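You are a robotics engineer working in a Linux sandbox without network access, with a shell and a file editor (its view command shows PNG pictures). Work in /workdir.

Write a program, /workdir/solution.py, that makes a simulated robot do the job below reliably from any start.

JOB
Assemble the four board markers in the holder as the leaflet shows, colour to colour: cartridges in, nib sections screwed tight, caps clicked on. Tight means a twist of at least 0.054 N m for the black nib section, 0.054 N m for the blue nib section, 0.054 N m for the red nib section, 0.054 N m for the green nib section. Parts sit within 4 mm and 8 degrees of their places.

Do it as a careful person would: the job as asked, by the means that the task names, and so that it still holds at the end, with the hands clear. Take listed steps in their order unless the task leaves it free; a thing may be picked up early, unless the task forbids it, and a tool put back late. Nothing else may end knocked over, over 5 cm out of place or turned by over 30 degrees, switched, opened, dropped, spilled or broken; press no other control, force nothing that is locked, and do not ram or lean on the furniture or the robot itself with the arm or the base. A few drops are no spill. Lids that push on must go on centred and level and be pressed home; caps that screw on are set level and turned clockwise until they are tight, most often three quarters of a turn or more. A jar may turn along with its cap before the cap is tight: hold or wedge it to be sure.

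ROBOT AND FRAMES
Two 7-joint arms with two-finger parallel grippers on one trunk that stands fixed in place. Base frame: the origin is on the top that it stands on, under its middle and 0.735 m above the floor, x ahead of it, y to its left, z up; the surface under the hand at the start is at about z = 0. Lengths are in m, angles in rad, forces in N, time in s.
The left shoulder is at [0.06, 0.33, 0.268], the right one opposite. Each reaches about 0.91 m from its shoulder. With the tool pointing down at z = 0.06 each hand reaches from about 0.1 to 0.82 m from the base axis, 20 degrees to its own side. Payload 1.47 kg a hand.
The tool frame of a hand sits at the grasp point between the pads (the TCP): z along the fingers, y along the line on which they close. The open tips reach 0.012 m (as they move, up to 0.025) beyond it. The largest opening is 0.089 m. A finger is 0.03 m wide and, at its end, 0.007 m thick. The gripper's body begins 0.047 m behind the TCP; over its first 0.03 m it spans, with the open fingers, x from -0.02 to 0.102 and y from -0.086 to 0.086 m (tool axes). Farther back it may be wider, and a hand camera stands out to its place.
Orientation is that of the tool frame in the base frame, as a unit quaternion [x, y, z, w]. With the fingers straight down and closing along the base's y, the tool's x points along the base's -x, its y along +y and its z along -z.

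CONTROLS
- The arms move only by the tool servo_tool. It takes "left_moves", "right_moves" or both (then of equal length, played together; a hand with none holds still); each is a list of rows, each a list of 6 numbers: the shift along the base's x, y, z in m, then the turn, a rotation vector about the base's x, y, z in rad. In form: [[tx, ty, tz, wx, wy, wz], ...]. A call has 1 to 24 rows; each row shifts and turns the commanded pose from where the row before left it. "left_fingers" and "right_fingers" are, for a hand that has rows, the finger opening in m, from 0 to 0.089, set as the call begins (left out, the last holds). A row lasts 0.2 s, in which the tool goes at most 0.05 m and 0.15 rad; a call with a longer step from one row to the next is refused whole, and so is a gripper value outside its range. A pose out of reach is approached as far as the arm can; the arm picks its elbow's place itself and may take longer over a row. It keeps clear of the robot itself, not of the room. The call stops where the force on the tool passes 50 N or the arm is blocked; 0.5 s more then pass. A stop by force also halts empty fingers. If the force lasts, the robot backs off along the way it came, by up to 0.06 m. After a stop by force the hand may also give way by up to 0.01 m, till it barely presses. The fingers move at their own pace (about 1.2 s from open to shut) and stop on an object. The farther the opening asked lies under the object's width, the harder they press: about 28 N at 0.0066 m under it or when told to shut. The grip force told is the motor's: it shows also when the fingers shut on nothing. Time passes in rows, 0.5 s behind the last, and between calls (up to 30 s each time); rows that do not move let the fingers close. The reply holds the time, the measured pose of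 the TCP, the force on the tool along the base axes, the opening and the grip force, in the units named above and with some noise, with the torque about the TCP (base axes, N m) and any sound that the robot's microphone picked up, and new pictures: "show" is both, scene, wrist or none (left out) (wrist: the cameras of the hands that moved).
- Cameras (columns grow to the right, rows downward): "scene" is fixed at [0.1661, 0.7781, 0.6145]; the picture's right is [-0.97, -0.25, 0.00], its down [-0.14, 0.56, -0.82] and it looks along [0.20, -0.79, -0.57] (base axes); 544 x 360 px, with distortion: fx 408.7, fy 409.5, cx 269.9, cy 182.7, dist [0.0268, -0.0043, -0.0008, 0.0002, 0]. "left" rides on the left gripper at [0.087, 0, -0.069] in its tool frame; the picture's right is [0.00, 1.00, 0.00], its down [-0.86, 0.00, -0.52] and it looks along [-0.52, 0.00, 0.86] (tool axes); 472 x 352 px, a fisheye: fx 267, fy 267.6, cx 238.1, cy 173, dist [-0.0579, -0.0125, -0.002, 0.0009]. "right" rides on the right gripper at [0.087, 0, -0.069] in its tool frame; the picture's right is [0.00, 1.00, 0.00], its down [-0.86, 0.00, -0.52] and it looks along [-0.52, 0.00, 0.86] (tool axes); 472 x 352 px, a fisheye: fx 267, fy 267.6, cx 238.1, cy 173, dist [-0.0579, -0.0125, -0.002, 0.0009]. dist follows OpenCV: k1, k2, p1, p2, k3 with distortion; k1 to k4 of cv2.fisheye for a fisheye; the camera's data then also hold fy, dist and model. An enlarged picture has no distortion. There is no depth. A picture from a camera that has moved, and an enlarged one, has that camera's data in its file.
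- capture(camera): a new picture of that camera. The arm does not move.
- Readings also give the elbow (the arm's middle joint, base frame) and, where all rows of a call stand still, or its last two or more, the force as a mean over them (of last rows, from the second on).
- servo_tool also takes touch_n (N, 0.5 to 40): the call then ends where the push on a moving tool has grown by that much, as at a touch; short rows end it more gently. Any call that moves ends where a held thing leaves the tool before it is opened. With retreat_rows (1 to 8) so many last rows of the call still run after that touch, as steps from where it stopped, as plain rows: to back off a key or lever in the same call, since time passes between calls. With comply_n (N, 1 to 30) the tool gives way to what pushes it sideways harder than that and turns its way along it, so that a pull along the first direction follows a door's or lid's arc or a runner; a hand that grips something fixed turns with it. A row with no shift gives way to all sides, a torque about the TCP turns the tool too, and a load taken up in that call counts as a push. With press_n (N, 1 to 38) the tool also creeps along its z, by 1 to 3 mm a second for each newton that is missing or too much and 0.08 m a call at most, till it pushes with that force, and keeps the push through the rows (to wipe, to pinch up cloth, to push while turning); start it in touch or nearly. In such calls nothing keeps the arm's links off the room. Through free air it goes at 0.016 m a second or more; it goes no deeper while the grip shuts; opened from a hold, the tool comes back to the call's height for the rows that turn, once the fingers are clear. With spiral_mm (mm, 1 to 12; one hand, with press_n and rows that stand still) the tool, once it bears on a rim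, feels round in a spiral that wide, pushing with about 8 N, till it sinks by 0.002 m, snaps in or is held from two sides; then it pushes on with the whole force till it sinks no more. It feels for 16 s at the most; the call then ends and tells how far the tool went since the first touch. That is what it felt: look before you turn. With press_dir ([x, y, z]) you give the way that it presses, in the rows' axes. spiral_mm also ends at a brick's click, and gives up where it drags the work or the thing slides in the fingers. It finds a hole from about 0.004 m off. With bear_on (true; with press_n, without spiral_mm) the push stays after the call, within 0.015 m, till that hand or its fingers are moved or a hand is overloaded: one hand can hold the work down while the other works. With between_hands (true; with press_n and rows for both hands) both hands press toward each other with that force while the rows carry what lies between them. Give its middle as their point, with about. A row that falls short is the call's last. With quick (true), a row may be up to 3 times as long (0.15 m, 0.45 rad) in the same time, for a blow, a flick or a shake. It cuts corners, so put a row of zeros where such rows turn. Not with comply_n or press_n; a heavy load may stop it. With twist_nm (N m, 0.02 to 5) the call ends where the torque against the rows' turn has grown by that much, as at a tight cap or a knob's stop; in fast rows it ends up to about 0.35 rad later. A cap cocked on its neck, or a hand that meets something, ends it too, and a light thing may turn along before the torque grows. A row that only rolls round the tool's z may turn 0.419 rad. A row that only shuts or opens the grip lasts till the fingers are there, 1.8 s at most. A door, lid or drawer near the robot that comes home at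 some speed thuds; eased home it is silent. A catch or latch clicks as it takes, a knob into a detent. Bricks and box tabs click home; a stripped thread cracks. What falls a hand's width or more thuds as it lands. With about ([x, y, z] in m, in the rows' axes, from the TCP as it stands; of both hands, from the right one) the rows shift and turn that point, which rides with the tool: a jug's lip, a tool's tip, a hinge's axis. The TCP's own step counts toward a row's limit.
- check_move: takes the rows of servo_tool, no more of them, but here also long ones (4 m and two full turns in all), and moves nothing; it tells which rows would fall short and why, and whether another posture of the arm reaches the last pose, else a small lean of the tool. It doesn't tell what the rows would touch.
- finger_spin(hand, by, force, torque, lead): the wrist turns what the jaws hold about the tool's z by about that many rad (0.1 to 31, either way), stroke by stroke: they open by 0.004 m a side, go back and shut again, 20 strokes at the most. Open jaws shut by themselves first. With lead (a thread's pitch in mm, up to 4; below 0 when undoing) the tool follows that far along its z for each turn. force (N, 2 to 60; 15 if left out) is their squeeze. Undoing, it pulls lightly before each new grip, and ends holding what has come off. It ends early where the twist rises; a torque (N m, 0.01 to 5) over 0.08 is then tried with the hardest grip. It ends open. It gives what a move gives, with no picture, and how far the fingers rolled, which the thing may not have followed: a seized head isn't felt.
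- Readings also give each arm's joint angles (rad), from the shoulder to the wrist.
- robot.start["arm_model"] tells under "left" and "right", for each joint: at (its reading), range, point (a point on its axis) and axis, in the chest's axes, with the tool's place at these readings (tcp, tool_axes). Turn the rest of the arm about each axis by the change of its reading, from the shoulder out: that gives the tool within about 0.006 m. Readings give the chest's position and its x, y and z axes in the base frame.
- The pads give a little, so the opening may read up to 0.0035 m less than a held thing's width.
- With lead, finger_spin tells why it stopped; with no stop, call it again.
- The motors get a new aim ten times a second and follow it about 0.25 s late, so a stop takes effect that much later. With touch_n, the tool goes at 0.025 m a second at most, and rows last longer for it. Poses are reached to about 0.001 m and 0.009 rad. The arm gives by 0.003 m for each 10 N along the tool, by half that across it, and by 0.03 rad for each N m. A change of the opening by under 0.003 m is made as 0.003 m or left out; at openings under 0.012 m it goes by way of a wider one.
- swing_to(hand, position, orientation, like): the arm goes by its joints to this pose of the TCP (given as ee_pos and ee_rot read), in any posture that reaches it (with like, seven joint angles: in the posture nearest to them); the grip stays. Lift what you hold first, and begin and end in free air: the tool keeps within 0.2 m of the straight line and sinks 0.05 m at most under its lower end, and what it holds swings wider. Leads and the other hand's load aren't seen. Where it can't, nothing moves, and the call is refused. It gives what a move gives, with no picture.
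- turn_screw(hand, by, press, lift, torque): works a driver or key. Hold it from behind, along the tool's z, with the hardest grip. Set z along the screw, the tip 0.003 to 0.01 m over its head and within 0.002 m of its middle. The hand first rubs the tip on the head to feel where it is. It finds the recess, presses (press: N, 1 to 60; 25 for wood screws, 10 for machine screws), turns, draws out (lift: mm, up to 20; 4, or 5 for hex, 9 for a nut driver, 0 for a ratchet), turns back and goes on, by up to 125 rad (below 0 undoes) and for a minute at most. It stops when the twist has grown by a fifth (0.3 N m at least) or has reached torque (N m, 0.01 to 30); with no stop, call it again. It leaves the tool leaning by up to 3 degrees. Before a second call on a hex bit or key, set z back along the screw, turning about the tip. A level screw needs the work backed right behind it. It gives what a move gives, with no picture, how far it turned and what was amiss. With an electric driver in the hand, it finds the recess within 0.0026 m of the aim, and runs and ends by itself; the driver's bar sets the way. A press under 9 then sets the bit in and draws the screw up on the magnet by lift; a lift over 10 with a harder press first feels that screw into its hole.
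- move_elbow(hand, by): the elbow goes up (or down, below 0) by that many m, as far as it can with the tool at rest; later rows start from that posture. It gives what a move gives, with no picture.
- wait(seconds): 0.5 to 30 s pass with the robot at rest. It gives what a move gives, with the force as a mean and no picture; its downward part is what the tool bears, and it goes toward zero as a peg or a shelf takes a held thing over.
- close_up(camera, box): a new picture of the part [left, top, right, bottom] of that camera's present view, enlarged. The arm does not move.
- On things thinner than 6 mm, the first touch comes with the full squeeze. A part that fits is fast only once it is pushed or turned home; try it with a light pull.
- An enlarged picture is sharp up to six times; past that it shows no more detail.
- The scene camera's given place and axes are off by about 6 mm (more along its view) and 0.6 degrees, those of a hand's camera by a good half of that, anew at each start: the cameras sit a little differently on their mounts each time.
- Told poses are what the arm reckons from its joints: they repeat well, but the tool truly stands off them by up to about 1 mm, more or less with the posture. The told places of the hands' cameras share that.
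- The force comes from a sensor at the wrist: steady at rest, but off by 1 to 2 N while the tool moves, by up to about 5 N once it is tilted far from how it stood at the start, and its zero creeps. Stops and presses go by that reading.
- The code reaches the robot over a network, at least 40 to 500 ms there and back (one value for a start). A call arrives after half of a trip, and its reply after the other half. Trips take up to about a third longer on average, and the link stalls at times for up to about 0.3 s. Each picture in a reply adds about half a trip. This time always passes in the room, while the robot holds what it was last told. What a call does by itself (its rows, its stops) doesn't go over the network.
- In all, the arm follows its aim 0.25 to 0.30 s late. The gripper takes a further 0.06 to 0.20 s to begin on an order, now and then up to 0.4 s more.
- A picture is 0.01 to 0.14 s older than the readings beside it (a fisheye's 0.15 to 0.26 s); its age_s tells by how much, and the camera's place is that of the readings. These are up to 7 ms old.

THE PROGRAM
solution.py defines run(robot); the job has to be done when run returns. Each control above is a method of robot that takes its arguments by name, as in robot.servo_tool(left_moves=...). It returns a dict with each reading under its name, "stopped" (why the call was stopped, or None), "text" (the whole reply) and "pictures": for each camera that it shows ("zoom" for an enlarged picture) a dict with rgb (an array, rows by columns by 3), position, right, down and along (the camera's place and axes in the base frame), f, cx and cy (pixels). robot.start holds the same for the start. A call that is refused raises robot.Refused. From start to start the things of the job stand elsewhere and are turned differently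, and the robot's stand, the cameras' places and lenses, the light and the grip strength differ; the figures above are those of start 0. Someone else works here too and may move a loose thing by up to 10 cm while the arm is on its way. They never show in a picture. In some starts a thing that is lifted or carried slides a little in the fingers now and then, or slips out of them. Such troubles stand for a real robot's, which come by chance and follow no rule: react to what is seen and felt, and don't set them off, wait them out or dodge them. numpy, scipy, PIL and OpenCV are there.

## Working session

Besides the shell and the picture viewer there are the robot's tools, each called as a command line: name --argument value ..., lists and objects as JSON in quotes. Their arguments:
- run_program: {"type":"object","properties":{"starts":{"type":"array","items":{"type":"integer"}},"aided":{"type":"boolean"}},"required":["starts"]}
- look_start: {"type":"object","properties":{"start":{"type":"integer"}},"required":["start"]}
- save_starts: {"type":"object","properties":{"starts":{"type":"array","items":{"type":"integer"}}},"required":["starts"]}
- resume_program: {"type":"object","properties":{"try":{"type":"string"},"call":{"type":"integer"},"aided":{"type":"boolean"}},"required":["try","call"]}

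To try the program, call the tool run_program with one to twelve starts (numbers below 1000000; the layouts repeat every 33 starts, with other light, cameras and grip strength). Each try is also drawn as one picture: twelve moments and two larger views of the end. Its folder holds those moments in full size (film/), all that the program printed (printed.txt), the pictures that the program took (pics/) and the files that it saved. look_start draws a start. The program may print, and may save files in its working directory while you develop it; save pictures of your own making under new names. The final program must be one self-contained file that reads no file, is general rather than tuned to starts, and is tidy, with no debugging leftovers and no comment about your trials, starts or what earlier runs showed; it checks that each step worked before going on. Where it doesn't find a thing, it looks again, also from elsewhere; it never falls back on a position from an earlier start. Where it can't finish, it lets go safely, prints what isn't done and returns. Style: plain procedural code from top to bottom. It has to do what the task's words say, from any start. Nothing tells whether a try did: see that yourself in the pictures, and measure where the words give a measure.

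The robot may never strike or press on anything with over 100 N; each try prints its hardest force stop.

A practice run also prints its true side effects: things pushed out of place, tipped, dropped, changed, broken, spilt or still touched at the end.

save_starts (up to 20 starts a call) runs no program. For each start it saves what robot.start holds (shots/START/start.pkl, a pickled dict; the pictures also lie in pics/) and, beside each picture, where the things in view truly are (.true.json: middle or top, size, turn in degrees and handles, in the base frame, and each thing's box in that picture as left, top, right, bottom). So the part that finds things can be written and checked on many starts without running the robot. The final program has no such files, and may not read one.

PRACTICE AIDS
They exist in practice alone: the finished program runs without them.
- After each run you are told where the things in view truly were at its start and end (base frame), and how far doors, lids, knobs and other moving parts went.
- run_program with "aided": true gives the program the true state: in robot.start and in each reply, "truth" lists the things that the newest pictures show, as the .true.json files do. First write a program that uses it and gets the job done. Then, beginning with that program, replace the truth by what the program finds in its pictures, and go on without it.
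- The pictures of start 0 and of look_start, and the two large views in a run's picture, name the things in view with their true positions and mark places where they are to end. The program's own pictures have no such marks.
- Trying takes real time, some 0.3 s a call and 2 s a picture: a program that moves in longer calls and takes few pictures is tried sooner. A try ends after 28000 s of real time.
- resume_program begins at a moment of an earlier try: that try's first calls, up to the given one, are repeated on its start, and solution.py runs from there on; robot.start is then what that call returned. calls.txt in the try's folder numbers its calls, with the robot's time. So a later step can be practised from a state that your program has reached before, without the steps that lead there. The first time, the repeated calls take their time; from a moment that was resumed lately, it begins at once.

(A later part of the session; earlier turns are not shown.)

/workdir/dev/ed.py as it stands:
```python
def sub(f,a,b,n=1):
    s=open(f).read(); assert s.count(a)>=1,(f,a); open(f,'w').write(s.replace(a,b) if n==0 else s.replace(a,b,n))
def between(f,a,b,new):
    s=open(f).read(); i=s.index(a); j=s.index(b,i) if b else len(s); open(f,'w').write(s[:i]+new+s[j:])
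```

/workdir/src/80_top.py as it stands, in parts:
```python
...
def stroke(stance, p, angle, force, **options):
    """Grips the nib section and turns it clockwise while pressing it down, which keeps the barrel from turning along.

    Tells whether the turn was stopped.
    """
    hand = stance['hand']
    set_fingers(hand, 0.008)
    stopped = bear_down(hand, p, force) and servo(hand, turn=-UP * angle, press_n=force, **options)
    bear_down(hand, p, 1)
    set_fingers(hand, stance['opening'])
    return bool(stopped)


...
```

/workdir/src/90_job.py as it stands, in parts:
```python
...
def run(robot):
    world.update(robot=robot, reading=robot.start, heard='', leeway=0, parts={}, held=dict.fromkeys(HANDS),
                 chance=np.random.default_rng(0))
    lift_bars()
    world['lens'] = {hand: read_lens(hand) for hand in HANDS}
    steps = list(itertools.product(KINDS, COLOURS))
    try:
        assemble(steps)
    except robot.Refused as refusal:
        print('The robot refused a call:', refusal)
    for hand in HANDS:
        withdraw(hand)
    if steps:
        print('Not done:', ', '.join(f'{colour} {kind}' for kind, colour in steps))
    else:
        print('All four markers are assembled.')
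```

```bash
cd /workdir && export OMP_NUM_THREADS=1 OPENBLAS_NUM_THREADS=1; cat tmp/d0.py | head -20; (timeout 560 python3 tmp/d1.py 11 27 28 > tmp/d1a.txt 2>&1 &) ; timeout 560 python3 tmp/d1.py 29 31 32 > tmp/d1b.txt 2>&1; sleep 5; cat tmp/d1a.txt tmp/d1b.txt | cut -c1-3 | sort | uniq -c; grep -h BAD tmp/d1a.txt tmp/d1b.txt; cat tmp/bad.txt
```

```text
exec(open('/workdir/dev/lib.py').read())
def drops():
    for f in sorted(glob.glob('/workdir/runs/039_start*/drops.pkl')):
        for d in pickle.load(open(f,'rb')):
            d['run']=f.split('/')[-2][9:]; yield d
def crop(v,c,half,size,parts=(),label=''):
    u=pixels_of(v,c); k=size/2/(half*v['f']/((c-v['eye'])@v['axes'])[2]); M=np.array([[k,0,size/2-k*u[0]],[0,k,size/2-k*u[1]]])
    im=cv2.warpAffine(v['rgb'],M,(size,size),flags=cv2.INTER_AREA); im=((im/255.)**.75*255).astype('uint8')
    for part in parts:
        for a,b,r in SHAPES[part['kind']]['body']:
            P,W=part_edges([('side',a,b,r,r,int((b-a)/.008)+1)],v['eye'],part['base'][None],part['axis'][None])
            for q in pixels_of(v,P[0])@M[:,:2].T+M[:,2]: cv2.circle(im,tuple(np.clip(q,-99,999).round().astype(int).tolist()),1,(255,255,0),-1)
        cv2.circle(im,tuple((pixels_of(v,part['base'])@M[:,:2].T+M[:,2]).round().astype(int).tolist()),2,(255,0,255),-1)
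    cv2.putText(im,label,(2,11),0,.38,(255,0,255),1); return im
if __name__=='__main__':
    ims=[]
    for d in drops():
        t=d['truth']; c=np.array(t['centre']); k=d['name'][0]
        if d['near'] and (is_long(k) or c[2]>.022) and 'fit' in d:
            ims.append(crop(d['near'][0],c,.07,165,[d['fit']],f"{d['run']} {d['name'][1][:3]} {k[:3]} t{t['tilt']} {d['fit']['match']:.2f} e{np.linalg.norm(middle_of(d['fit'])-c)*1e3:.0f}"))
      6 BAD
     60 ok 
BAD 27 red barrel z0.076 t10 shown3 4s 0.35 e2 t8 -> rejected
BAD 27 red cartridge z0.092 t0 shown3 4s 0.46 e3 t3 -> 0.44 e4 t4
BAD 28 black cartridge z0.027 t74 shown3 9s 0.40 e10 t81 -> 0.42 e12 t84
BAD 29 black cartridge z0.092 t0 shown3 9s 0.38 e266 t110
BAD 29 green cartridge z0.060 t0 shown3 2s 0.31 e71 t87
BAD 32 black cap z0.019 t90 shown3 5s 0.61 e160 t8
ok  11 black barrel z0.087 t0 shown3 11s 0.55 e1 t1 -> 0.54 e1 t1
ok  11 blue barrel z0.018 t90 shown3 6s 0.62 e0 t93 -> 0.60 e1 t90
BAD 11 black cartridge z0.092 t0 shown3 9s 0.37 e217 t49
BAD 11 blue cartridge z0.092 t0 shown3 4s 0.32 e225 t116
ok  11 red cartridge z0.040 t78 shown3 5s 0.49 e1 t75 -> 0.48 e1 t76
ok  11 green cartridge z0.014 t90 shown3 5s 0.49 e1 t90 -> 0.53 e0 t90
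ok  11 black nib z0.017 t98 shown3 7s 0.67 e1 t98 -> 0.77 e0 t98
ok  11 blue nib z0.009 t99 shown3 3s 0.86 e0 t100 -> 0.92 e0 t98
ok  11 red nib z0.009 t99 shown3 4s 0.89 e1 t101 -> 0.93 e0 t98
ok  11 green nib z0.017 t99 shown3 3s 0.86 e1 t98 -> 0.90 e1 t98
ok  11 black cap z0.019 t90 shown3 7s 0.77 e1 t90 -> 0.80 e1 t91
ok  11 blue cap z0.019 t90 shown3 3s 0.93 e1 t89 -> 0.95 e1 t91
ok  11 red cap z0.051 t89 shown3 3s 0.77 e0 t86 -> 0.90 e1 t89
ok  27 blue barrel z0.055 t0 shown3 4s 0.38 e1 t1 -> 0.48 e1 t0
ok  27 red barrel z0.076 t10 shown3 4s 0.35 e2 t8 -> 0.37 e2 t12
BAD 27 black cartridge z0.092 t0 shown3 8s 0.39 e232 t109
BAD 27 blue cartridge z0.092 t0 shown3 4s 0.31 e68 t97
BAD 27 red cartridge z0.092 t0 shown3 3s 
ok  27 green cartridge z0.030 t90 shown3 3s 0.52 e2 t90 -> 0.58 e1 t91
ok  27 black nib z0.017 t98 shown3 6s 0.81 e1 t101 -> 0.86 e0 t98
ok  27 blue nib z0.017 t98 shown3 4s 0.93 e1 t99 -> 0.96 e0 t98
ok  27 red nib z0.009 t98 shown3 4s 0.91 e1 t101 -> 0.93 e0 t98
ok  27 green nib z0.017 t99 shown3 3s 0.77 e1 t96 -> 0.83 e0 t98
ok  27 blue cap z0.019 t90 shown3 3s 0.92 e1 t89 -> 0.95 e1 t91
ok  27 red cap z0.019 t90 shown3 3s 0.90 e0 t88 -> 0.95 e1 t91
ok  28 black barrel z0.018 t90 shown3 8s 0.48 e3 t93 -> 0.49 e1 t90
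ok  28 green barrel z0.028 t77 shown3 4s 0.66 e1 t78 -> 0.66 e2 t75
BAD 28 black cartridge z0.027 t74 shown3 8s 0.42 e13 t85 -> 0.42 e12 t84
ok  28 blue cartridge z0.014 t90 shown3 4s 0.59 e3 t92 -> 0.59 e1 t92
ok  28 red cartridge z0.060 t0 shown3 5s 0.69 e2 t0 -> 0.73 e1 t0
ok  28 green cartridge z0.022 t100 shown3 4s 0.60 e1 t102 -> 0.60 e1 t102
ok  28 black nib z0.048 t90 shown3 6s 0.67 e2 t88 -> 0.73 e3 t85
ok  28 blue nib z0.017 t99 shown3 3s 0.90 e2 t99 -> 0.93 e0 t98
ok  28 red nib z0.017 t98 shown3 3s 0.93 e0 t99 -> 0.95 e0 t98
BAD 28 green nib z0.063 t0 shown3 3s 0.63 e24 t168 -> 0.61 e26 t167
ok  28 black cap z0.019 t90 shown3 4s 0.78 e2 t90 -> 0.82 e1 t91
ok  28 blue cap z0.059 t0 shown3 2s 0.62 e2 t3 -> 0.81 e1 t2
ok  29 blue barrel z0.087 t0 shown3 5s 0.51 e2 t1 -> 0.55 e2 t0
ok  29 red barrel z0.018 t90 shown3 5s 0.54 e2 t92 -> 0.58 e2 t90
BAD 29 black cartridge z0.092 t0 shown3 9s 0.39 e268 t103
ok  29 blue cartridge z0.092 t0 shown3 4s 0.60 e1 t1 -> 0.60 e2 t2
ok  29 red cartridge z0.060 t0 shown3 5s 0.53 e2 t1 -> 0.53 e2 t0
BAD 29 green cartridge z0.060 t0 shown3 2s 0.31 e71 t86
ok  29 black nib z0.017 t99 shown3 7s 0.87 e2 t102 -> 0.88 e2 t98
ok  29 blue nib z0.017 t99 shown3 3s 0.92 e2 t99 -> 0.94 e2 t98
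ok  29 green nib z0.031 t0 shown3 2s 0.84 e4 t2 -> 0.87 e2 t0
ok  29 black cap z0.019 t90 shown3 6s 0.77 e2 t90 -> 0.81 e2 t91
ok  29 blue cap z0.051 t90 shown3 3s 0.80 e3 t89 -> 0.85 e2 t92
ok  31 black barrel z0.018 t90 shown3 7s 0.58 e2 t93 -> 0.57 e1 t90
ok  31 blue barrel z0.055 t0 shown3 4s 0.61 e1 t0 -> 0.67 e1 t0
ok  31 black cartridge z0.066 t0 shown3 8s 0.55 e1 t2 -> 0.52 e3 t2
ok  31 blue cartridge z0.034 t114 shown3 5s 0.59 e2 t116 -> 0.58 e2 t115
ok  31 red cartridge z0.014 t90 shown3 5s 0.65 e1 t92 -> 0.60 e1 t90
BAD 31 green cartridge z0.092 t0 shown3 4s 
ok  31 black nib z0.017 t98 shown3 6s 0.82 e1 t101 -> 0.84 e1 t99
ok  31 blue nib z0.017 t99 shown3 4s 0.92 e1 t101 -> 0.95 e0 t98
ok  31 red nib z0.017 t99 shown3 3s 0.89 e1 t97 -> 0.89 e1 t98
ok  31 black cap z0.019 t89 shown3 4s 0.71 e1 t91 -> 0.81 e1 t91
ok  31 blue cap z0.019 t90 shown3 3s 0.93 e1 t93 -> 0.94 e1 t91
ok  31 red cap z0.019 t90 shown3 3s 0.93 e2 t91 -> 0.96 e1 t91
ok  32 blue barrel z0.055 t0 shown3 4s 0.60 e2 t1 -> 0.69 e1 t0
ok  32 red barrel z0.028 t105 shown3 5s 0.60 e2 t108 -> 0.62 e1 t108
ok  32 black cartridge z0.076 t0 shown3 8s 0.64 e1 t1 -> 0.64 e1 t0
ok  32 blue cartridge z0.014 t90 shown3 5s 0.61 e2 t91 -> 0.59 e1 t90
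ok  32 red cartridge z0.060 t0 shown3 4s 0.64 e1 t1 -> 0.67 e1 t0
ok  32 green cartridge z0.014 t90 shown3 5s 0.67 e1 t91 -> 0.61 e0 t90
ok  32 blue nib z0.017 t99 shown3 3s 0.89 e1 t100 -> 0.88 e1 t98
ok  32 red nib z0.017 t99 shown3 3s 0.95 e1 t99 -> 0.96 e1 t98
ok  32 green nib z0.017 t98 shown3 3s 0.88 e1 t97 -> 0.90 e0 t98
BAD 32 black cap z0.019 t90 shown3 5s 0.60 e159 t8
ok  32 blue cap z0.019 t90 shown3 3s 0.92 e0 t89 -> 0.94 e1 t91
ok  32 red cap z0.019 t90 shown3 4s 0.88 e0 t95 -> 0.95 e1 t91
```

```bash
cd /workdir && export OMP_NUM_THREADS=1 OPENBLAS_NUM_THREADS=1; grep -h twist_nm runs/04[0-3]*/log.txt | sed 's/.* q\[[^]]*\]//; s/row [0-9]* ([a-z]* hand)//; s/[0-9.-]\+/N/g' | sort | uniq -c | sort -rn | cut -c1-330 | head; grep -h twist_nm runs/042_start35/log.txt | sed 's/.* q\[[^]]*\]//' | head -3
```

```text
    348  stopped in : the torque grew by the amount asked; the commanded pose is now the measured one 
      2  stopped in : the torque grew by the amount asked; the commanded pose is now the measured one ['stops so far: N, the hardest at N N']
 stopped in row 2 (right hand): the torque grew by the amount asked; the commanded pose is now the measured one 
 stopped in row 2 (right hand): the torque grew by the amount asked; the commanded pose is now the measured one 
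 stopped in row 3 (left hand): the torque grew by the amount asked; the commanded pose is now the measured one 
```

```bash
cd /workdir && export OMP_NUM_THREADS=1 OPENBLAS_NUM_THREADS=1; grep -h -B1 "screw done" runs/0{35,38,40,41,42,43}*/trace.txt | grep -o "rel -\?[0-9]*" | sort -k2 -n | uniq -c; python3 - <<'E'
exec(open('dev/ed.py').read())
f='src/80_top.py'
sub(f,"""    Tells whether the turn was stopped.
""","""    Tells whether the twist ended the turn.
""")
sub(f,"    return bool(stopped)\n","    return 'torque' in str(stopped)\n")
f='src/90_job.py'
sub(f,"""    except robot.Refused as refusal:
        print('The robot refused a call:', refusal)
""","""    except Exception as trouble:
        print('The work had to stop:', repr(trouble))
""")
E
cat dev/build.sh; dev/build.sh dev/trace.py; python3 -m pyflakes solution.py 2>&1 | head; awk 'length>125' src/*.py | wc -l
```

```text
     49 rel -1
    155 rel 0
     43 rel 1
      1 rel 2
      1 rel 80
      1 rel 99
      1 rel 128
      1 rel 177
#!/bin/bash
# dev/build.sh [extra files]: src/*.py (+ extras, appended) -> solution.py
cd /workdir; python3 - "$@" <<'P'
import sys,glob
parts=[open(f).read().strip('\n') for f in sorted(glob.glob('src/*.py'))+sys.argv[1:]]
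open('solution.py','w').write('\n\n\n'.join(parts)+'\n')
P
python3 -c "import ast;ast.parse(open('/workdir/solution.py').read())"
python3.13: No module named pyflakes
5
```

```bash
cd /workdir && grep -B1 "screw done" runs/0{35,38,40,41,42,43}*/trace.txt | grep -E "rel (80|99|128|177)" | cut -c1-170; for f in $(grep -lE "rel (80|99|128|177)$" runs/0{35,38,40,41,42,43}*/trace.txt); do echo $f; grep -E -B14 -A1 "rel (80|99|128|177)$" $f | cut -c1-130 | tail -24; done | head -120
```

```text
runs/038_start10/trace.txt-1321   top 0.90 (0.2 -1.4 -5.6) [ 0.002 -0.003] err(-0.0 -0.1 0.9) tilt0 rolls [-2.   2.1] left rel 177
runs/038_start10/trace.txt-1710   top 0.84 (-1.2 -1.7 -6.2) [0.003 0.005] err(-0.6 -0.4 0.3) tilt0 rolls [-2.1  2. ] left rel 80
runs/038_start21/trace.txt-839   top 0.87 (-0.0 -0.7 -6.3) [0.005 0.005] err(-0.9 0.1 0.2) tilt0 rolls [-1.8  2.3] left rel 99
runs/038_start6/trace.txt-902   top 0.84 (0.3 -0.7 -5.6) [-0.001 -0.004] err(-0.2 0.1 0.7) tilt0 rolls [-2.1  2. ] left rel 128
runs/038_start10/trace.txt
1300   stroke 32 stopped
1312   stroke 32 stopped
1321   top 0.90 (0.2 -1.4 -5.6) [ 0.002 -0.003] err(-0.0 -0.1 0.9) tilt0 rolls [-2.   2.1] left rel 177
1322  screw done
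--
1463  DRAG left b130 open+0 roll0.3 grip0.7 cost3.7 (39.6 -21.3 0.0)
1469   see 0.80 moved (-1.3 -0.8 0.0) err(0.1 0.0 -0.0) tilt99
1482  LOOK_FOR nib green
1501   confirm green nib True 0.83->0.82 (359.1 134.5 16.8) err(0.1 -0.5 -0.2) tilt98
1501  take left b-105 open+3 roll-0.3 grip6.0 cost10.2
1508   see 0.80 moved (0.5 0.2 -0.0) err(0.6 -0.3 -0.0) tilt98
1517  LAY_DOWN
1531  LOOK_FOR nib green
1559   confirm green nib True 0.84->0.85 (357.1 318.8 16.9) err(0.1 -0.2 -0.1) tilt99
1559  take left b-60 open+16 roll0.0 grip2.8 cost10.9
1567   see 0.92 moved (1.5 -0.0 -0.0) err(1.6 -0.2 -0.0) tilt99
1586  in hand 0.44/0.37 nom (-0.6 0.3 -0.5) turn 0.070 true-nom(tool)(0.1 0.9 0.8) tilt0
1586  target 0.46 err(1.7 -1.5 0.5) tilt0 (0.8 -1.1 0.0)
1590  lower_in (-0.7 0.1 -0.2)
1608   top 0.83 (-0.7 -0.4 -0.2) [ 0.004 -0.006] err(-0.1 -0.4 0.4) tilt0 rolls [-2.1  2. ] left rel 80
1688   stroke 32 stopped
1700   stroke 32 stopped
1710   top 0.84 (-1.2 -1.7 -6.2) [0.003 0.005] err(-0.6 -0.4 0.3) tilt0 rolls [-2.1  2. ] left rel 80
1711  screw done
runs/038_start21/trace.txt
615   top 0.10 (6.5 -0.3 2.2) [-0.012  0.007] err(31.2 -75.4 113.7) tilt99 rolls [-2.6  1.5] left rel 106
616  screw gone
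616  LOOK_FOR nib black
641   confirm black nib True 0.80->0.85 (316.4 227.8 17.9) err(-0.6 0.8 0.9) tilt99
641  take left b-90 open+16 roll0.0 grip3.0 cost5.5
646   see 0.83 moved (0.4 0.1 0.0) err(-0.2 0.9 -0.0) tilt99
653  LAY_DOWN
663  LOOK_FOR nib black
686   confirm black nib True 0.76->0.84 (222.6 -63.6 17.1) err(-0.4 1.4 0.1) tilt98
686  take left b-75 open+16 roll0.0 grip2.8 cost9.8
694   see 0.88 moved (0.3 -0.4 0.0) err(-0.1 0.9 -0.0) tilt98
715  in hand 0.80/0.76 nom (0.0 0.1 -0.8) turn 0.047 true-nom(tool)(-0.1 0.6 0.7) tilt1
715  target 0.50 err(-0.3 0.3 1.8) tilt0 (-0.1 -0.5 0.0)
717  lower_in (0.1 -0.6 -0.3)
734   top 0.89 (-0.6 0.2 -0.6) [ 0.001 -0.004] err(-0.6 0.8 -0.1) tilt0 rolls [-1.8  2.3] left rel 99
814   stroke 32 stopped
828   stroke 32 stopped
839   top 0.87 (-0.0 -0.7 -6.3) [0.005 0.005] err(-0.9 0.1 0.2) tilt0 rolls [-1.8  2.3] left rel 99
840  screw done
runs/038_start6/trace.txt
672   top 0.07 (2.6 2.4 0.5) [-0.032 -0.004] err(-63.5 -20.8 111.8) tilt98 rolls [-2.1  2. ] left rel 0
673  screw gone
673  LOOK_FOR nib black
693   confirm black nib True 0.51->0.63 (393.8 55.7 17.2) err(-0.2 0.7 0.2) tilt98
693  take left b-105 open+10 roll-0.3 grip5.6 cost8.1
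700   see 0.53 moved (0.1 -0.6 -0.0) err(-0.1 0.1 -0.0) tilt98
708  LAY_DOWN
717  LOOK_FOR nib black
739   confirm black nib True 0.71->0.74 (196.9 37.0 17.5) err(0.9 -0.0 0.5) tilt98
739  take left b-75 open+16 roll0.0 grip2.8 cost10.0
745   see 0.80 moved (-0.1 -0.1 -0.0) err(0.8 -0.1 -0.0) tilt98
765  in hand 0.64/0.32 nom (0.8 0.1 -1.3) turn 0.094 true-nom(tool)(0.3 -0.0 0.3) tilt7
765  target 0.47 err(1.9 0.3 1.8) tilt0 (0.5 0.3 0.0)
769  lower_in (-0.0 -0.2 3.4)
785   top 0.86 (-0.7 -0.1 0.5) [-0.001 -0.001] err(0.9 -0.3 0.8) tilt0 rolls [-2.1  2. ] left rel 128
878   stroke 32 stopped
892   stroke 32 stopped
902   top 0.84 (0.3 -0.7 -5.6) [-0.001 -0.004] err(-0.2 0.1 0.7) tilt0 rolls [-2.1  2. ] left rel 128
903  screw done
```

run_program --starts '[66,67,70,72,74,88,90,91,92,93,94,95]' --aided true

```text
start 66: the program ran to its end; ended at 2509 s after 1476 calls; force stops 0; side effects: none; picture: runs/044_start66/film.png
truly, at the start (base frame, m): marker holder middle [0.345, -0.037, 0.024], turned -171.0 degrees; black barrel middle [0.487, 0.215, 0.055], turned -90.0 degrees; black ink cartridge middle [0.487, 0.015, 0.06], turned -90.0 degrees; blue barrel middle [0.487, 0.315, 0.055], turned -90.0 degrees; blue ink cartridge middle [0.487, -0.085, 0.06], turned -90.0 degrees; red barrel middle [0.487, 0.165, 0.055], turned -90.0 degrees; red ink cartridge middle [0.487, 0.065, 0.06], turned -90.0 degrees; green barrel middle [0.487, 0.265, 0.055], turned -90.0 degrees; green ink cartridge middle [0.487, -0.035, 0.06], turned -90.0 degrees; black nib section middle [0.23, 0.109, 0.017], turned -118.0 degrees; black marker cap middle [0.422, -0.141, 0.019], turned -150.0 degrees; blue nib section middle [0.429, 0.143, 0.017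], turned -126.0 degrees; blue marker cap middle [0.328, 0.322, 0.019], turned -140.0 degrees; red nib section middle [0.178, 0.093, 0.009], turned 35.0 degrees; red marker cap middle [0.289, 0.123, 0.019], turned -175.0 degrees; green nib section middle [0.274, 0.338, 0.017], turned 179.0 degrees
truly, at the end (base frame, m): marker holder middle [0.346, -0.038, 0.024], turned -171.0 degrees; black barrel middle [0.42, -0.026, 0.061], turned 94.0 degrees; black ink cartridge middle [0.42, -0.027, 0.07], turned 154.0 degrees; blue barrel middle [0.371, -0.034, 0.061], turned 37.0 degrees; blue ink cartridge middle [0.371, -0.034, 0.07], turned 97.0 degrees; red barrel middle [0.322, -0.042, 0.061], turned 37.0 degrees; red ink cartridge middle [0.322, -0.042, 0.07], turned 68.0 degrees; green barrel middle [0.272, -0.05, 0.061], turned -123.0 degrees; green ink cartridge middle [0.273, -0.049, 0.07], turned 117.0 degrees; black nib section middle [0.42, -0.026, 0.122], turned 154.0 degrees; black marker cap middle [0.42, -0.026, 0.136], turned -62.0 degrees; blue nib section middle [0.371, -0.034, 0.122], turned -115.0 degrees; blue marker cap middle [0.371, -0.034, 0.136], turned 78.0 degrees; red nib section middle [0.322, -0.042, 0.122], turned -57.0 degrees; red marker cap middle [0.322, -0.042, 0.136], turned 77.0 degrees; green nib section middle [0.272, -0.05, 0.122], turned 146.0 degrees
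All four markers are assembled.

start 67: the program ran to its end; ended at 2357 s after 1363 calls; force stops 0; side effects: none; picture: runs/044_start67/film.png
truly, at the start (base frame, m): marker holder middle [0.367, 0.075, 0.024], turned -90.0 degrees; black barrel middle [0.487, 0.215, 0.055], turned -90.0 degrees; black ink cartridge middle [0.487, 0.015, 0.06], turned -90.0 degrees; blue barrel middle [0.487, 0.315, 0.055], turned -90.0 degrees; blue ink cartridge middle [0.487, -0.085, 0.06], turned -90.0 degrees; red barrel middle [0.487, 0.165, 0.055], turned -90.0 degrees; red ink cartridge middle [0.487, 0.065, 0.06], turned -90.0 degrees; green barrel middle [0.487, 0.265, 0.055], turned -90.0 degrees; green ink cartridge middle [0.487, -0.035, 0.06], turned -90.0 degrees; black nib section middle [0.306, 0.247, 0.017], turned 110.0 degrees; black marker cap middle [0.309, 0.013, 0.019], turned -73.0 degrees; blue nib section middle [0.181, 0.3, 0.009], turned -170.0 degrees; blue marker cap middle [0.307, 0.316, 0.019], turned -105.0 degrees; red nib section middle [0.133, 0.166, 0.009], turned -84.0 degrees; red marker cap middle [0.318, -0.068, 0.019], turned -72.0 degrees; green nib section middle [0.349, 0.313, 0.017], turned -40.0 degrees
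truly, at the end (base frame, m): marker holder middle [0.368, 0.075, 0.024], turned -90.0 degrees; black barrel middle [0.369, 0.149, 0.061], turned -75.0 degrees; black ink cartridge middle [0.369, 0.149, 0.07], turned -75.0 degrees; blue barrel middle [0.369, 0.099, 0.061], turned -11.0 degrees; blue ink cartridge middle [0.369, 0.099, 0.07], turned -56.0 degrees; red barrel middle [0.369, 0.049, 0.061], turned -158.0 degrees; red ink cartridge middle [0.369, 0.049, 0.07], turned -98.0 degrees; green barrel middle [0.369, -0.001, 0.061], turned -104.0 degrees; green ink cartridge middle [0.369, 0.0, 0.07], turned -104.0 degrees; black nib section middle [0.369, 0.149, 0.122], turned 74.0 degrees; black marker cap middle [0.369, 0.149, 0.136], turned 46.0 degrees; blue nib section middle [0.369, 0.099, 0.122], turned -14.0 degrees; blue marker cap middle [0.369, 0.099, 0.136], turned 178.0 degrees; red nib section middle [0.369, 0.049, 0.122], turned 23.0 degrees; red marker cap middle [0.369, 0.049, 0.136], turned -3.0 degrees; green nib section middle [0.369, -0.001, 0.122], turned -135.0 degrees
All four markers are assembled.

start 70: the program ran to its end; ended at 2742 s after 1552 calls; force stops 0; side effects: none; picture: runs/044_start70/film.png
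truly, at the start (base frame, m): marker holder middle [0.408, 0.113, 0.024], turned -86.0 degrees; black barrel middle [0.487, 0.215, 0.055], turned -90.0 degrees; black ink cartridge middle [0.487, 0.015, 0.06], turned -90.0 degrees; blue barrel middle [0.487, 0.315, 0.055], turned -90.0 degrees; blue ink cartridge middle [0.487, -0.085, 0.06], turned -90.0 degrees; red barrel middle [0.487, 0.165, 0.055], turned -90.0 degrees; red ink cartridge middle [0.487, 0.065, 0.06], turned -90.0 degrees; green barrel middle [0.487, 0.265, 0.055], turned -90.0 degrees; green ink cartridge middle [0.487, -0.035, 0.06], turned -90.0 degrees; black nib section middle [0.213, 0.2, 0.017], turned 132.0 degrees; black marker cap middle [0.348, 0.226, 0.019], turned 2.0 degrees; blue nib section middle [0.334, 0.318, 0.017], turned 30.0 degrees; blue marker cap middle [0.252, 0.019, 0.019], turned 10.0 degrees; red nib section middle [0.318, 0.099, 0.017], turned -64.0 degrees; red marker cap middle [0.157, 0.265, 0.011], turned 37.0 degrees; green nib section middle [0.231, 0.113, 0.017], turned 24.0 degrees
truly, at the end (base frame, m): marker holder middle [0.409, 0.113, 0.024], turned -86.0 degrees; black barrel middle [0.404, 0.187, 0.061], turned -179.0 degrees; black ink cartridge middle [0.404, 0.187, 0.07], turned 161.0 degrees; blue barrel middle [0.407, 0.137, 0.061], turned 70.0 degrees; blue ink cartridge middle [0.408, 0.137, 0.07], turned -141.0 degrees; red barrel middle [0.411, 0.087, 0.061], turned 123.0 degrees; red ink cartridge middle [0.411, 0.087, 0.07], turned -163.0 degrees; green barrel middle [0.414, 0.038, 0.061], turned 62.0 degrees; green ink cartridge middle [0.414, 0.038, 0.07], turned 122.0 degrees; black nib section middle [0.404, 0.187, 0.122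], turned -32.0 degrees; black marker cap middle [0.404, 0.187, 0.136], turned 30.0 degrees; blue nib section middle [0.407, 0.137, 0.122], turned 175.0 degrees; blue marker cap middle [0.407, 0.137, 0.136], turned -179.0 degrees; red nib section middle [0.411, 0.087, 0.122], turned 168.0 degrees; red marker cap middle [0.411, 0.087, 0.136], turned 27.0 degrees; green nib section middle [0.414, 0.038, 0.122], turned 34.0 degrees
All four markers are assembled.

start 72: the program ran to its end; ended at 2660 s after 1691 calls; force stops 0; side effects: none; picture: runs/044_start72/film.png
truly, at the start (base frame, m): marker holder middle [0.319, 0.106, 0.024], turned 97.0 degrees; black barrel middle [0.437, 0.215, 0.055], turned -90.0 degrees; black ink cartridge middle [0.437, 0.015, 0.06], turned -90.0 degrees; blue barrel middle [0.437, 0.315, 0.055], turned -90.0 degrees; blue ink cartridge middle [0.437, -0.085, 0.06], turned -90.0 degrees; red barrel middle [0.437, 0.165, 0.055], turned -90.0 degrees; red ink cartridge middle [0.437, 0.065, 0.06], turned -90.0 degrees; green barrel middle [0.437, 0.265, 0.055], turned -90.0 degrees; green ink cartridge middle [0.437, -0.035, 0.06], turned -90.0 degrees; black nib section middle [0.243, 0.261, 0.017], turned 120.0 degrees; black marker cap middle [0.461, 0.106, 0.019], turned -26.0 degrees; blue nib section middle [0.191, 0.168, 0.017], turned -88.0 degrees; blue marker cap middle [0.134, 0.23, 0.015], turned -148.0 degrees; red nib section middle [0.093, 0.121, 0.009], turned -49.0 degrees; red marker cap middle [0.32, -0.061, 0.019], turned -41.0 degrees; green nib section middle [0.404, 0.095, 0.017], turned -42.0 degrees
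truly, at the end (base frame, m): marker holder middle [0.32, 0.106, 0.024], turned 96.0 degrees; black barrel middle [0.329, 0.031, 0.061], turned -10.0 degrees; black ink cartridge middle [0.329, 0.031, 0.07], turned -64.0 degrees; blue barrel middle [0.323, 0.081, 0.061], turned 32.0 degrees; blue ink cartridge middle [0.323, 0.081, 0.07], turned 56.0 degrees; red barrel middle [0.317, 0.13, 0.061], turned -59.0 degrees; red ink cartridge middle [0.317, 0.13, 0.07], turned -74.0 degrees; green barrel middle [0.312, 0.18, 0.061], turned -100.0 degrees; green ink cartridge middle [0.311, 0.18, 0.07], turned -70.0 degrees; black nib section middle [0.329, 0.031, 0.122], turned -86.0 degrees; black marker cap middle [0.329, 0.031, 0.136], turned -149.0 degrees; blue nib section middle [0.323, 0.081, 0.122], turned -153.0 degrees; blue marker cap middle [0.323, 0.081, 0.136], turned 1.0 degrees; red nib section middle [0.317, 0.13, 0.122], turned 70.0 degrees; red marker cap middle [0.317, 0.13, 0.136], turned 0.0 degrees; green nib section middle [0.312, 0.18, 0.122], turned 77.0 degrees
All four markers are assembled.

start 74: the program ran to its end; ended at 2069 s after 1347 calls; force stops 0; side effects: none; picture: runs/044_start74/film.png
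truly, at the start (base frame, m): marker holder middle [0.392, 0.135, 0.024], turned -88.0 degrees; black barrel middle [0.487, 0.215, 0.055], turned -90.0 degrees; black ink cartridge middle [0.487, 0.015, 0.06], turned -90.0 degrees; blue barrel middle [0.487, 0.315, 0.055], turned -90.0 degrees; blue ink cartridge middle [0.487, -0.085, 0.06], turned -90.0 degrees; red barrel middle [0.487, 0.165, 0.055], turned -90.0 degrees; red ink cartridge middle [0.487, 0.065, 0.06], turned -90.0 degrees; green barrel middle [0.487, 0.265, 0.055], turned -90.0 degrees; green ink cartridge middle [0.487, -0.035, 0.06], turned -90.0 degrees; black nib section middle [0.166, 0.042, 0.009], turned -121.0 degrees; black marker cap middle [0.212, -0.032, 0.019], turned -21.0 degrees; blue nib section middle [0.109, 0.142, 0.009], turned -145.0 degrees; blue marker cap middle [0.381, 0.368, 0.019], turned -32.0 degrees; red nib section middle [0.297, 0.249, 0.017], turned -129.0 degrees; red marker cap middle [0.251, 0.188, 0.019], turned 25.0 degrees; green nib section middle [0.303, 0.102, 0.017], turned -163.0 degrees
truly, at the end (base frame, m): marker holder middle [0.393, 0.135, 0.024], turned -88.0 degrees; black barrel middle [0.391, 0.209, 0.061], turned -46.0 degrees; black ink cartridge middle [0.391, 0.209, 0.07], turned -76.0 degrees; blue barrel middle [0.393, 0.159, 0.061], turned -102.0 degrees; blue ink cartridge middle [0.393, 0.159, 0.07], turned -27.0 degrees; red barrel middle [0.394, 0.109, 0.061], turned 144.0 degrees; red ink cartridge middle [0.395, 0.109, 0.07], turned 8.0 degrees; green barrel middle [0.396, 0.059, 0.061], turned -159.0 degrees; green ink cartridge middle [0.396, 0.06, 0.07], turned -38.0 degrees; black nib section middle [0.391, 0.209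, 0.122], turned 118.0 degrees; black marker cap middle [0.391, 0.209, 0.136], turned 73.0 degrees; blue nib section middle [0.393, 0.159, 0.122], turned 80.0 degrees; blue marker cap middle [0.393, 0.159, 0.136], turned 2.0 degrees; red nib section middle [0.394, 0.109, 0.122], turned -7.0 degrees; red marker cap middle [0.394, 0.109, 0.136], turned -135.0 degrees; green nib section middle [0.396, 0.059, 0.122], turned -113.0 degrees
All four markers are assembled.

start 88: the program ran to its end; ended at 2607 s after 1486 calls; force stops 0; side effects: none; picture: runs/044_start88/film.png
truly, at the start (base frame, m): marker holder middle [0.367, 0.075, 0.024], turned -90.0 degrees; black barrel middle [0.487, 0.215, 0.055], turned -90.0 degrees; black ink cartridge middle [0.487, 0.015, 0.06], turned -90.0 degrees; blue barrel middle [0.487, 0.315, 0.055], turned -90.0 degrees; blue ink cartridge middle [0.487, -0.085, 0.06], turned -90.0 degrees; red barrel middle [0.487, 0.165, 0.055], turned -90.0 degrees; red ink cartridge middle [0.487, 0.065, 0.06], turned -90.0 degrees; green barrel middle [0.487, 0.265, 0.055], turned -90.0 degrees; green ink cartridge middle [0.487, -0.035, 0.06], turned -90.0 degrees; black nib section middle [0.264, 0.059, 0.017], turned 72.0 degrees; black marker cap middle [0.164, -0.021, 0.011], turned -124.0 degrees; blue nib section middle [0.508, 0.36, 0.017], turned 73.0 degrees; blue marker cap middle [0.332, 0.263, 0.019], turned -162.0 degrees; red nib section middle [0.17, 0.159, 0.009], turned -161.0 degrees; red marker cap middle [0.279, -0.113, 0.019], turned 42.0 degrees; green nib section middle [0.444, 0.138, 0.017], turned 17.0 degrees
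truly, at the end (base frame, m): marker holder middle [0.368, 0.074, 0.024], turned -90.0 degrees; black barrel middle [0.368, 0.149, 0.061], turned 55.0 degrees; black ink cartridge middle [0.368, 0.149, 0.07], turned 42.0 degrees; blue barrel middle [0.368, 0.099, 0.061], turned 117.0 degrees; blue ink cartridge middle [0.369, 0.1, 0.07], turned 71.0 degrees; red barrel middle [0.368, 0.049, 0.061], turned 120.0 degrees; red ink cartridge middle [0.369, 0.05, 0.07], turned -141.0 degrees; green barrel middle [0.368, -0.001, 0.061], turned 46.0 degrees; green ink cartridge middle [0.368, -0.001, 0.07], turned 106.0 degrees; black nib section middle [0.368, 0.149, 0.122], turned -156.0 degrees; black marker cap middle [0.368, 0.149, 0.136], turned 61.0 degrees; blue nib section middle [0.368, 0.099, 0.122], turned 27.0 degrees; blue marker cap middle [0.368, 0.099, 0.136], turned -1.0 degrees; red nib section middle [0.368, 0.049, 0.122], turned 10.0 degrees; red marker cap middle [0.368, 0.049, 0.136], turned 150.0 degrees; green nib section middle [0.368, -0.001, 0.122], turned 30.0 degrees
All four markers are assembled.

start 90: the program ran to its end; ended at 2511 s after 1455 calls; force stops 0; side effects: none; picture: runs/044_start90/film.png
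truly, at the start (base frame, m): marker holder middle [0.343, 0.037, 0.024], turned -156.0 degrees; black barrel middle [0.487, 0.215, 0.055], turned -90.0 degrees; black ink cartridge middle [0.487, 0.015, 0.06], turned -90.0 degrees; blue barrel middle [0.487, 0.315, 0.055], turned -90.0 degrees; blue ink cartridge middle [0.487, -0.085, 0.06], turned -90.0 degrees; red barrel middle [0.487, 0.165, 0.055], turned -90.0 degrees; red ink cartridge middle [0.487, 0.065, 0.06], turned -90.0 degrees; green barrel middle [0.487, 0.265, 0.055], turned -90.0 degrees; green ink cartridge middle [0.487, -0.035, 0.06], turned -90.0 degrees; black nib section middle [0.439, 0.16, 0.017], turned -63.0 degrees; black marker cap middle [0.422, 0.216, 0.019], turned 173.0 degrees; blue nib section middle [0.174, 0.189, 0.009], turned -154.0 degrees; blue marker cap middle [0.443, 0.262, 0.019], turned -105.0 degrees; red nib section middle [0.14, 0.068, 0.009], turned 124.0 degrees; red marker cap middle [0.309, 0.224, 0.019], turned -75.0 degrees; green nib section middle [0.447, 0.339, 0.017], turned 99.0 degrees
truly, at the end (base frame, m): marker holder middle [0.344, 0.036, 0.024], turned -157.0 degrees; black barrel middle [0.413, 0.066, 0.061], turned -48.0 degrees; black ink cartridge middle [0.413, 0.066, 0.07], turned -121.0 degrees; blue barrel middle [0.367, 0.046, 0.061], turned -90.0 degrees; blue ink cartridge middle [0.367, 0.046, 0.07], turned -72.0 degrees; red barrel middle [0.321, 0.027, 0.061], turned -103.0 degrees; red ink cartridge middle [0.321, 0.026, 0.07], turned 72.0 degrees; green barrel middle [0.276, 0.007, 0.061], turned 13.0 degrees; green ink cartridge middle [0.275, 0.007, 0.07], turned 55.0 degrees; black nib section middle [0.413, 0.066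, 0.122], turned 136.0 degrees; black marker cap middle [0.413, 0.066, 0.136], turned 80.0 degrees; blue nib section middle [0.367, 0.046, 0.122], turned -156.0 degrees; blue marker cap middle [0.367, 0.046, 0.136], turned 90.0 degrees; red nib section middle [0.321, 0.027, 0.122], turned 0.0 degrees; red marker cap middle [0.321, 0.027, 0.136], turned -74.0 degrees; green nib section middle [0.276, 0.007, 0.122], turned 26.0 degrees
All four markers are assembled.

start 91: the program ran to its end; ended at 2136 s after 1422 calls; force stops 0; side effects: none; picture: runs/044_start91/film.png
truly, at the start (base frame, m): marker holder middle [0.396, 0.301, 0.024], turned 103.0 degrees; black barrel middle [0.487, 0.515, 0.055], turned -90.0 degrees; black ink cartridge middle [0.487, 0.315, 0.06], turned -90.0 degrees; blue barrel middle [0.487, 0.615, 0.055], turned -90.0 degrees; blue ink cartridge middle [0.487, 0.215, 0.06], turned -90.0 degrees; red barrel middle [0.487, 0.465, 0.055], turned -90.0 degrees; red ink cartridge middle [0.487, 0.365, 0.06], turned -90.0 degrees; green barrel middle [0.487, 0.565, 0.055], turned -90.0 degrees; green ink cartridge middle [0.487, 0.265, 0.06], turned -90.0 degrees; black nib section middle [0.15, 0.526, 0.009], turned 87.0 degrees; black marker cap middle [0.28, 0.401, 0.019], turned -91.0 degrees; blue nib section middle [0.506, 0.422, 0.017], turned -110.0 degrees; blue marker cap middle [0.216, 0.501, 0.019], turned -114.0 degrees; red nib section middle [0.255, 0.502, 0.017], turned 149.0 degrees; red marker cap middle [0.316, 0.52, 0.019], turned 10.0 degrees; green nib section middle [0.161, 0.675, 0.009], turned 67.0 degrees
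truly, at the end (base frame, m): marker holder middle [0.397, 0.301, 0.024], turned 102.0 degrees; black barrel middle [0.413, 0.227, 0.061], turned 12.0 degrees; black ink cartridge middle [0.414, 0.227, 0.07], turned 41.0 degrees; blue barrel middle [0.403, 0.276, 0.061], turned 65.0 degrees; blue ink cartridge middle [0.402, 0.276, 0.07], turned 107.0 degrees; red barrel middle [0.392, 0.325, 0.061], turned 69.0 degrees; green barrel middle [0.381, 0.374, 0.061], turned -103.0 degrees; green ink cartridge middle [0.382, 0.374, 0.07], turned -50.0 degrees; black nib section middle [0.413, 0.227, 0.122], turned 102.0 degrees; black marker cap middle [0.413, 0.227, 0.136], turned -150.0 degrees; blue nib section middle [0.403, 0.276, 0.122], turned -166.0 degrees; blue marker cap middle [0.403, 0.276, 0.136], turned 15.0 degrees; red nib section middle [0.392, 0.325, 0.122], turned -127.0 degrees; red marker cap middle [0.392, 0.325, 0.136], turned 19.0 degrees; green nib section middle [0.381, 0.374, 0.122], turned 92.0 degrees; green marker cap middle [0.381, 0.374, 0.136], turned 64.0 degrees
All four markers are assembled.

start 92: the program ran to its end; ended at 2344 s after 1396 calls; force stops 0; side effects: none; picture: runs/044_start92/film.png
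truly, at the start (base frame, m): marker holder middle [0.353, -0.037, 0.024], turned -95.0 degrees; black barrel middle [0.487, 0.215, 0.055], turned -90.0 degrees; black ink cartridge middle [0.487, 0.015, 0.06], turned -90.0 degrees; blue barrel middle [0.487, 0.315, 0.055], turned -90.0 degrees; blue ink cartridge middle [0.487, -0.085, 0.06], turned -90.0 degrees; red barrel middle [0.487, 0.165, 0.055], turned -90.0 degrees; red ink cartridge middle [0.487, 0.065, 0.06], turned -90.0 degrees; green barrel middle [0.487, 0.265, 0.055], turned -90.0 degrees; green ink cartridge middle [0.487, -0.035, 0.06], turned -90.0 degrees; black nib section middle [0.457, 0.393, 0.009], turned 96.0 degrees; black marker cap middle [0.252, 0.212, 0.019], turned -17.0 degrees; blue nib section middle [0.289, 0.199, 0.017], turned 167.0 degrees; blue marker cap middle [0.204, 0.117, 0.019], turned -131.0 degrees; red nib section middle [0.508, 0.396, 0.009], turned 83.0 degrees; red marker cap middle [0.165, -0.083, 0.011], turned 7.0 degrees; green nib section middle [0.188, 0.182, 0.013], turned 154.0 degrees
truly, at the end (base frame, m): marker holder middle [0.354, -0.038, 0.024], turned -95.0 degrees; black barrel middle [0.361, 0.037, 0.061], turned -123.0 degrees; black ink cartridge middle [0.361, 0.037, 0.07], turned -139.0 degrees; blue barrel middle [0.356, -0.013, 0.061], turned -140.0 degrees; blue ink cartridge middle [0.357, -0.013, 0.07], turned -79.0 degrees; red barrel middle [0.352, -0.063, 0.061], turned -120.0 degrees; red ink cartridge middle [0.351, -0.063, 0.07], turned -107.0 degrees; green barrel middle [0.347, -0.113, 0.061], turned -86.0 degrees; green ink cartridge middle [0.348, -0.113, 0.07], turned -56.0 degrees; black nib section middle [0.361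, 0.037, 0.122], turned -168.0 degrees; black marker cap middle [0.361, 0.037, 0.136], turned 15.0 degrees; blue nib section middle [0.356, -0.013, 0.122], turned -144.0 degrees; blue marker cap middle [0.356, -0.013, 0.136], turned 176.0 degrees; red nib section middle [0.352, -0.063, 0.122], turned -60.0 degrees; red marker cap middle [0.352, -0.063, 0.136], turned -179.0 degrees; green nib section middle [0.347, -0.113, 0.122], turned -134.0 degrees
All four markers are assembled.

start 93: the program ran to its end; ended at 2135 s after 1368 calls; force stops 0; side effects: none; picture: runs/044_start93/film.png
truly, at the start (base frame, m): marker holder middle [0.348, 0.247, 0.024], turned -76.0 degrees; black barrel middle [0.487, 0.265, 0.055], turned -90.0 degrees; black ink cartridge middle [0.487, 0.065, 0.06], turned -90.0 degrees; blue barrel middle [0.487, 0.365, 0.055], turned -90.0 degrees; blue ink cartridge middle [0.487, -0.035, 0.06], turned -90.0 degrees; red barrel middle [0.487, 0.215, 0.055], turned -90.0 degrees; red ink cartridge middle [0.487, 0.115, 0.06], turned -90.0 degrees; green barrel middle [0.487, 0.315, 0.055], turned -90.0 degrees; green ink cartridge middle [0.487, 0.015, 0.06], turned -90.0 degrees; black nib section middle [0.303, 0.098, 0.017], turned -141.0 degrees; black marker cap middle [0.456, 0.163, 0.019], turned 26.0 degrees; blue nib section middle [0.147, 0.127, 0.009], turned -46.0 degrees; blue marker cap middle [0.302, -0.075, 0.019], turned 119.0 degrees; red nib section middle [0.233, 0.174, 0.017], turned 105.0 degrees; red marker cap middle [0.166, 0.391, 0.011], turned 173.0 degrees; green nib section middle [0.216, 0.218, 0.017], turned 65.0 degrees
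truly, at the end (base frame, m): marker holder middle [0.35, 0.247, 0.024], turned -76.0 degrees; black barrel middle [0.332, 0.32, 0.061], turned -111.0 degrees; black ink cartridge middle [0.332, 0.32, 0.07], turned -21.0 degrees; blue barrel middle [0.344, 0.272, 0.061], turned -123.0 degrees; blue ink cartridge middle [0.344, 0.272, 0.07], turned -16.0 degrees; red barrel middle [0.356, 0.223, 0.061], turned -88.0 degrees; red ink cartridge middle [0.356, 0.222, 0.07], turned -42.0 degrees; green barrel middle [0.368, 0.174, 0.061], turned -62.0 degrees; green ink cartridge middle [0.369, 0.175, 0.07], turned -72.0 degrees; black nib section middle [0.332, 0.32, 0.122], turned 100.0 degrees; black marker cap middle [0.332, 0.32, 0.136], turned 60.0 degrees; blue nib section middle [0.344, 0.272, 0.122], turned 11.0 degrees; blue marker cap middle [0.344, 0.272, 0.136], turned 40.0 degrees; red nib section middle [0.356, 0.223, 0.122], turned -118.0 degrees; red marker cap middle [0.356, 0.223, 0.136], turned 13.0 degrees; green nib section middle [0.368, 0.174, 0.122], turned -105.0 degrees
All four markers are assembled.

start 94: the program ran to its end; ended at 2185 s after 1463 calls; force stops 0; side effects: none; picture: runs/044_start94/film.png
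truly, at the start (base frame, m): marker holder middle [0.334, 0.256, 0.024], turned -94.0 degrees; black barrel middle [0.487, 0.215, 0.055], turned -90.0 degrees; black ink cartridge middle [0.487, 0.015, 0.06], turned -90.0 degrees; blue barrel middle [0.487, 0.315, 0.055], turned -90.0 degrees; blue ink cartridge middle [0.487, -0.085, 0.06], turned -90.0 degrees; red barrel middle [0.487, 0.165, 0.055], turned -90.0 degrees; red ink cartridge middle [0.487, 0.065, 0.06], turned -90.0 degrees; green barrel middle [0.487, 0.265, 0.055], turned -90.0 degrees; green ink cartridge middle [0.487, -0.035, 0.06], turned -90.0 degrees; black nib section middle [0.269, 0.362, 0.017], turned 60.0 degrees; black marker cap middle [0.215, 0.044, 0.019], turned 153.0 degrees; blue nib section middle [0.493, 0.105, 0.017], turned -74.0 degrees; blue marker cap middle [0.431, -0.125, 0.019], turned -156.0 degrees; red nib section middle [0.273, 0.079, 0.017], turned -132.0 degrees; red marker cap middle [0.447, 0.258, 0.019], turned 85.0 degrees; green nib section middle [0.136, 0.221, 0.009], turned -158.0 degrees
truly, at the end (base frame, m): marker holder middle [0.335, 0.255, 0.024], turned -95.0 degrees; black barrel middle [0.341, 0.33, 0.061], turned 170.0 degrees; black ink cartridge middle [0.341, 0.33, 0.07], turned 91.0 degrees; blue barrel middle [0.337, 0.28, 0.061], turned -54.0 degrees; blue ink cartridge middle [0.337, 0.28, 0.07], turned 66.0 degrees; red barrel middle [0.333, 0.23, 0.061], turned 27.0 degrees; red ink cartridge middle [0.332, 0.231, 0.07], turned 24.0 degrees; green barrel middle [0.329, 0.18, 0.061], turned 60.0 degrees; green ink cartridge middle [0.329, 0.18, 0.07], turned 120.0 degrees; black nib section middle [0.341, 0.33, 0.122], turned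 141.0 degrees; black marker cap middle [0.341, 0.33, 0.136], turned 48.0 degrees; blue nib section middle [0.337, 0.28, 0.122], turned 126.0 degrees; blue marker cap middle [0.337, 0.28, 0.136], turned -15.0 degrees; red nib section middle [0.333, 0.23, 0.122], turned 120.0 degrees; red marker cap middle [0.333, 0.23, 0.136], turned -15.0 degrees; green nib section middle [0.329, 0.18, 0.122], turned 171.0 degrees
All four markers are assembled.

start 95: the program ran to its end; ended at 2135 s after 1431 calls; force stops 0; side effects: none; picture: runs/044_start95/film.png
truly, at the start (base frame, m): marker holder middle [0.367, 0.03, 0.024], turned -73.0 degrees; black barrel middle [0.487, 0.215, 0.055], turned -90.0 degrees; black ink cartridge middle [0.487, 0.015, 0.06], turned -90.0 degrees; blue barrel middle [0.487, 0.315, 0.055], turned -90.0 degrees; blue ink cartridge middle [0.487, -0.085, 0.06], turned -90.0 degrees; red barrel middle [0.487, 0.165, 0.055], turned -90.0 degrees; red ink cartridge middle [0.487, 0.065, 0.06], turned -90.0 degrees; green barrel middle [0.487, 0.265, 0.055], turned -90.0 degrees; green ink cartridge middle [0.487, -0.035, 0.06], turned -90.0 degrees; black nib section middle [0.275, -0.142, 0.017], turned -176.0 degrees; black marker cap middle [0.176, -0.105, 0.011], turned 125.0 degrees; blue nib section middle [0.421, 0.226, 0.017], turned 45.0 degrees; blue marker cap middle [0.165, 0.172, 0.011], turned -32.0 degrees; red nib section middle [0.095, 0.163, 0.009], turned 58.0 degrees; red marker cap middle [0.42, 0.185, 0.019], turned -27.0 degrees; green nib section middle [0.32, 0.272, 0.017], turned -135.0 degrees
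truly, at the end (base frame, m): marker holder middle [0.368, 0.029, 0.024], turned -73.0 degrees; black barrel middle [0.347, 0.101, 0.061], turned 12.0 degrees; black ink cartridge middle [0.347, 0.101, 0.07], turned 97.0 degrees; blue barrel middle [0.361, 0.053, 0.061], turned 138.0 degrees; blue ink cartridge middle [0.361, 0.053, 0.07], turned 3.0 degrees; red barrel middle [0.376, 0.005, 0.061], turned 34.0 degrees; red ink cartridge middle [0.375, 0.005, 0.07], turned 48.0 degrees; green barrel middle [0.389, -0.043, 0.061], turned -138.0 degrees; green ink cartridge middle [0.389, -0.043, 0.07], turned -78.0 degrees; black nib section middle [0.347, 0.101, 0.122], turned -105.0 degrees; black marker cap middle [0.347, 0.101, 0.136], turned 60.0 degrees; blue nib section middle [0.361, 0.053, 0.122], turned -176.0 degrees; blue marker cap middle [0.361, 0.053, 0.136], turned -152.0 degrees; red nib section middle [0.376, 0.005, 0.122], turned 5.0 degrees; red marker cap middle [0.376, 0.005, 0.136], turned -139.0 degrees; green nib section middle [0.389, -0.043, 0.122], turned -138.0 degrees
All four markers are assembled.
```

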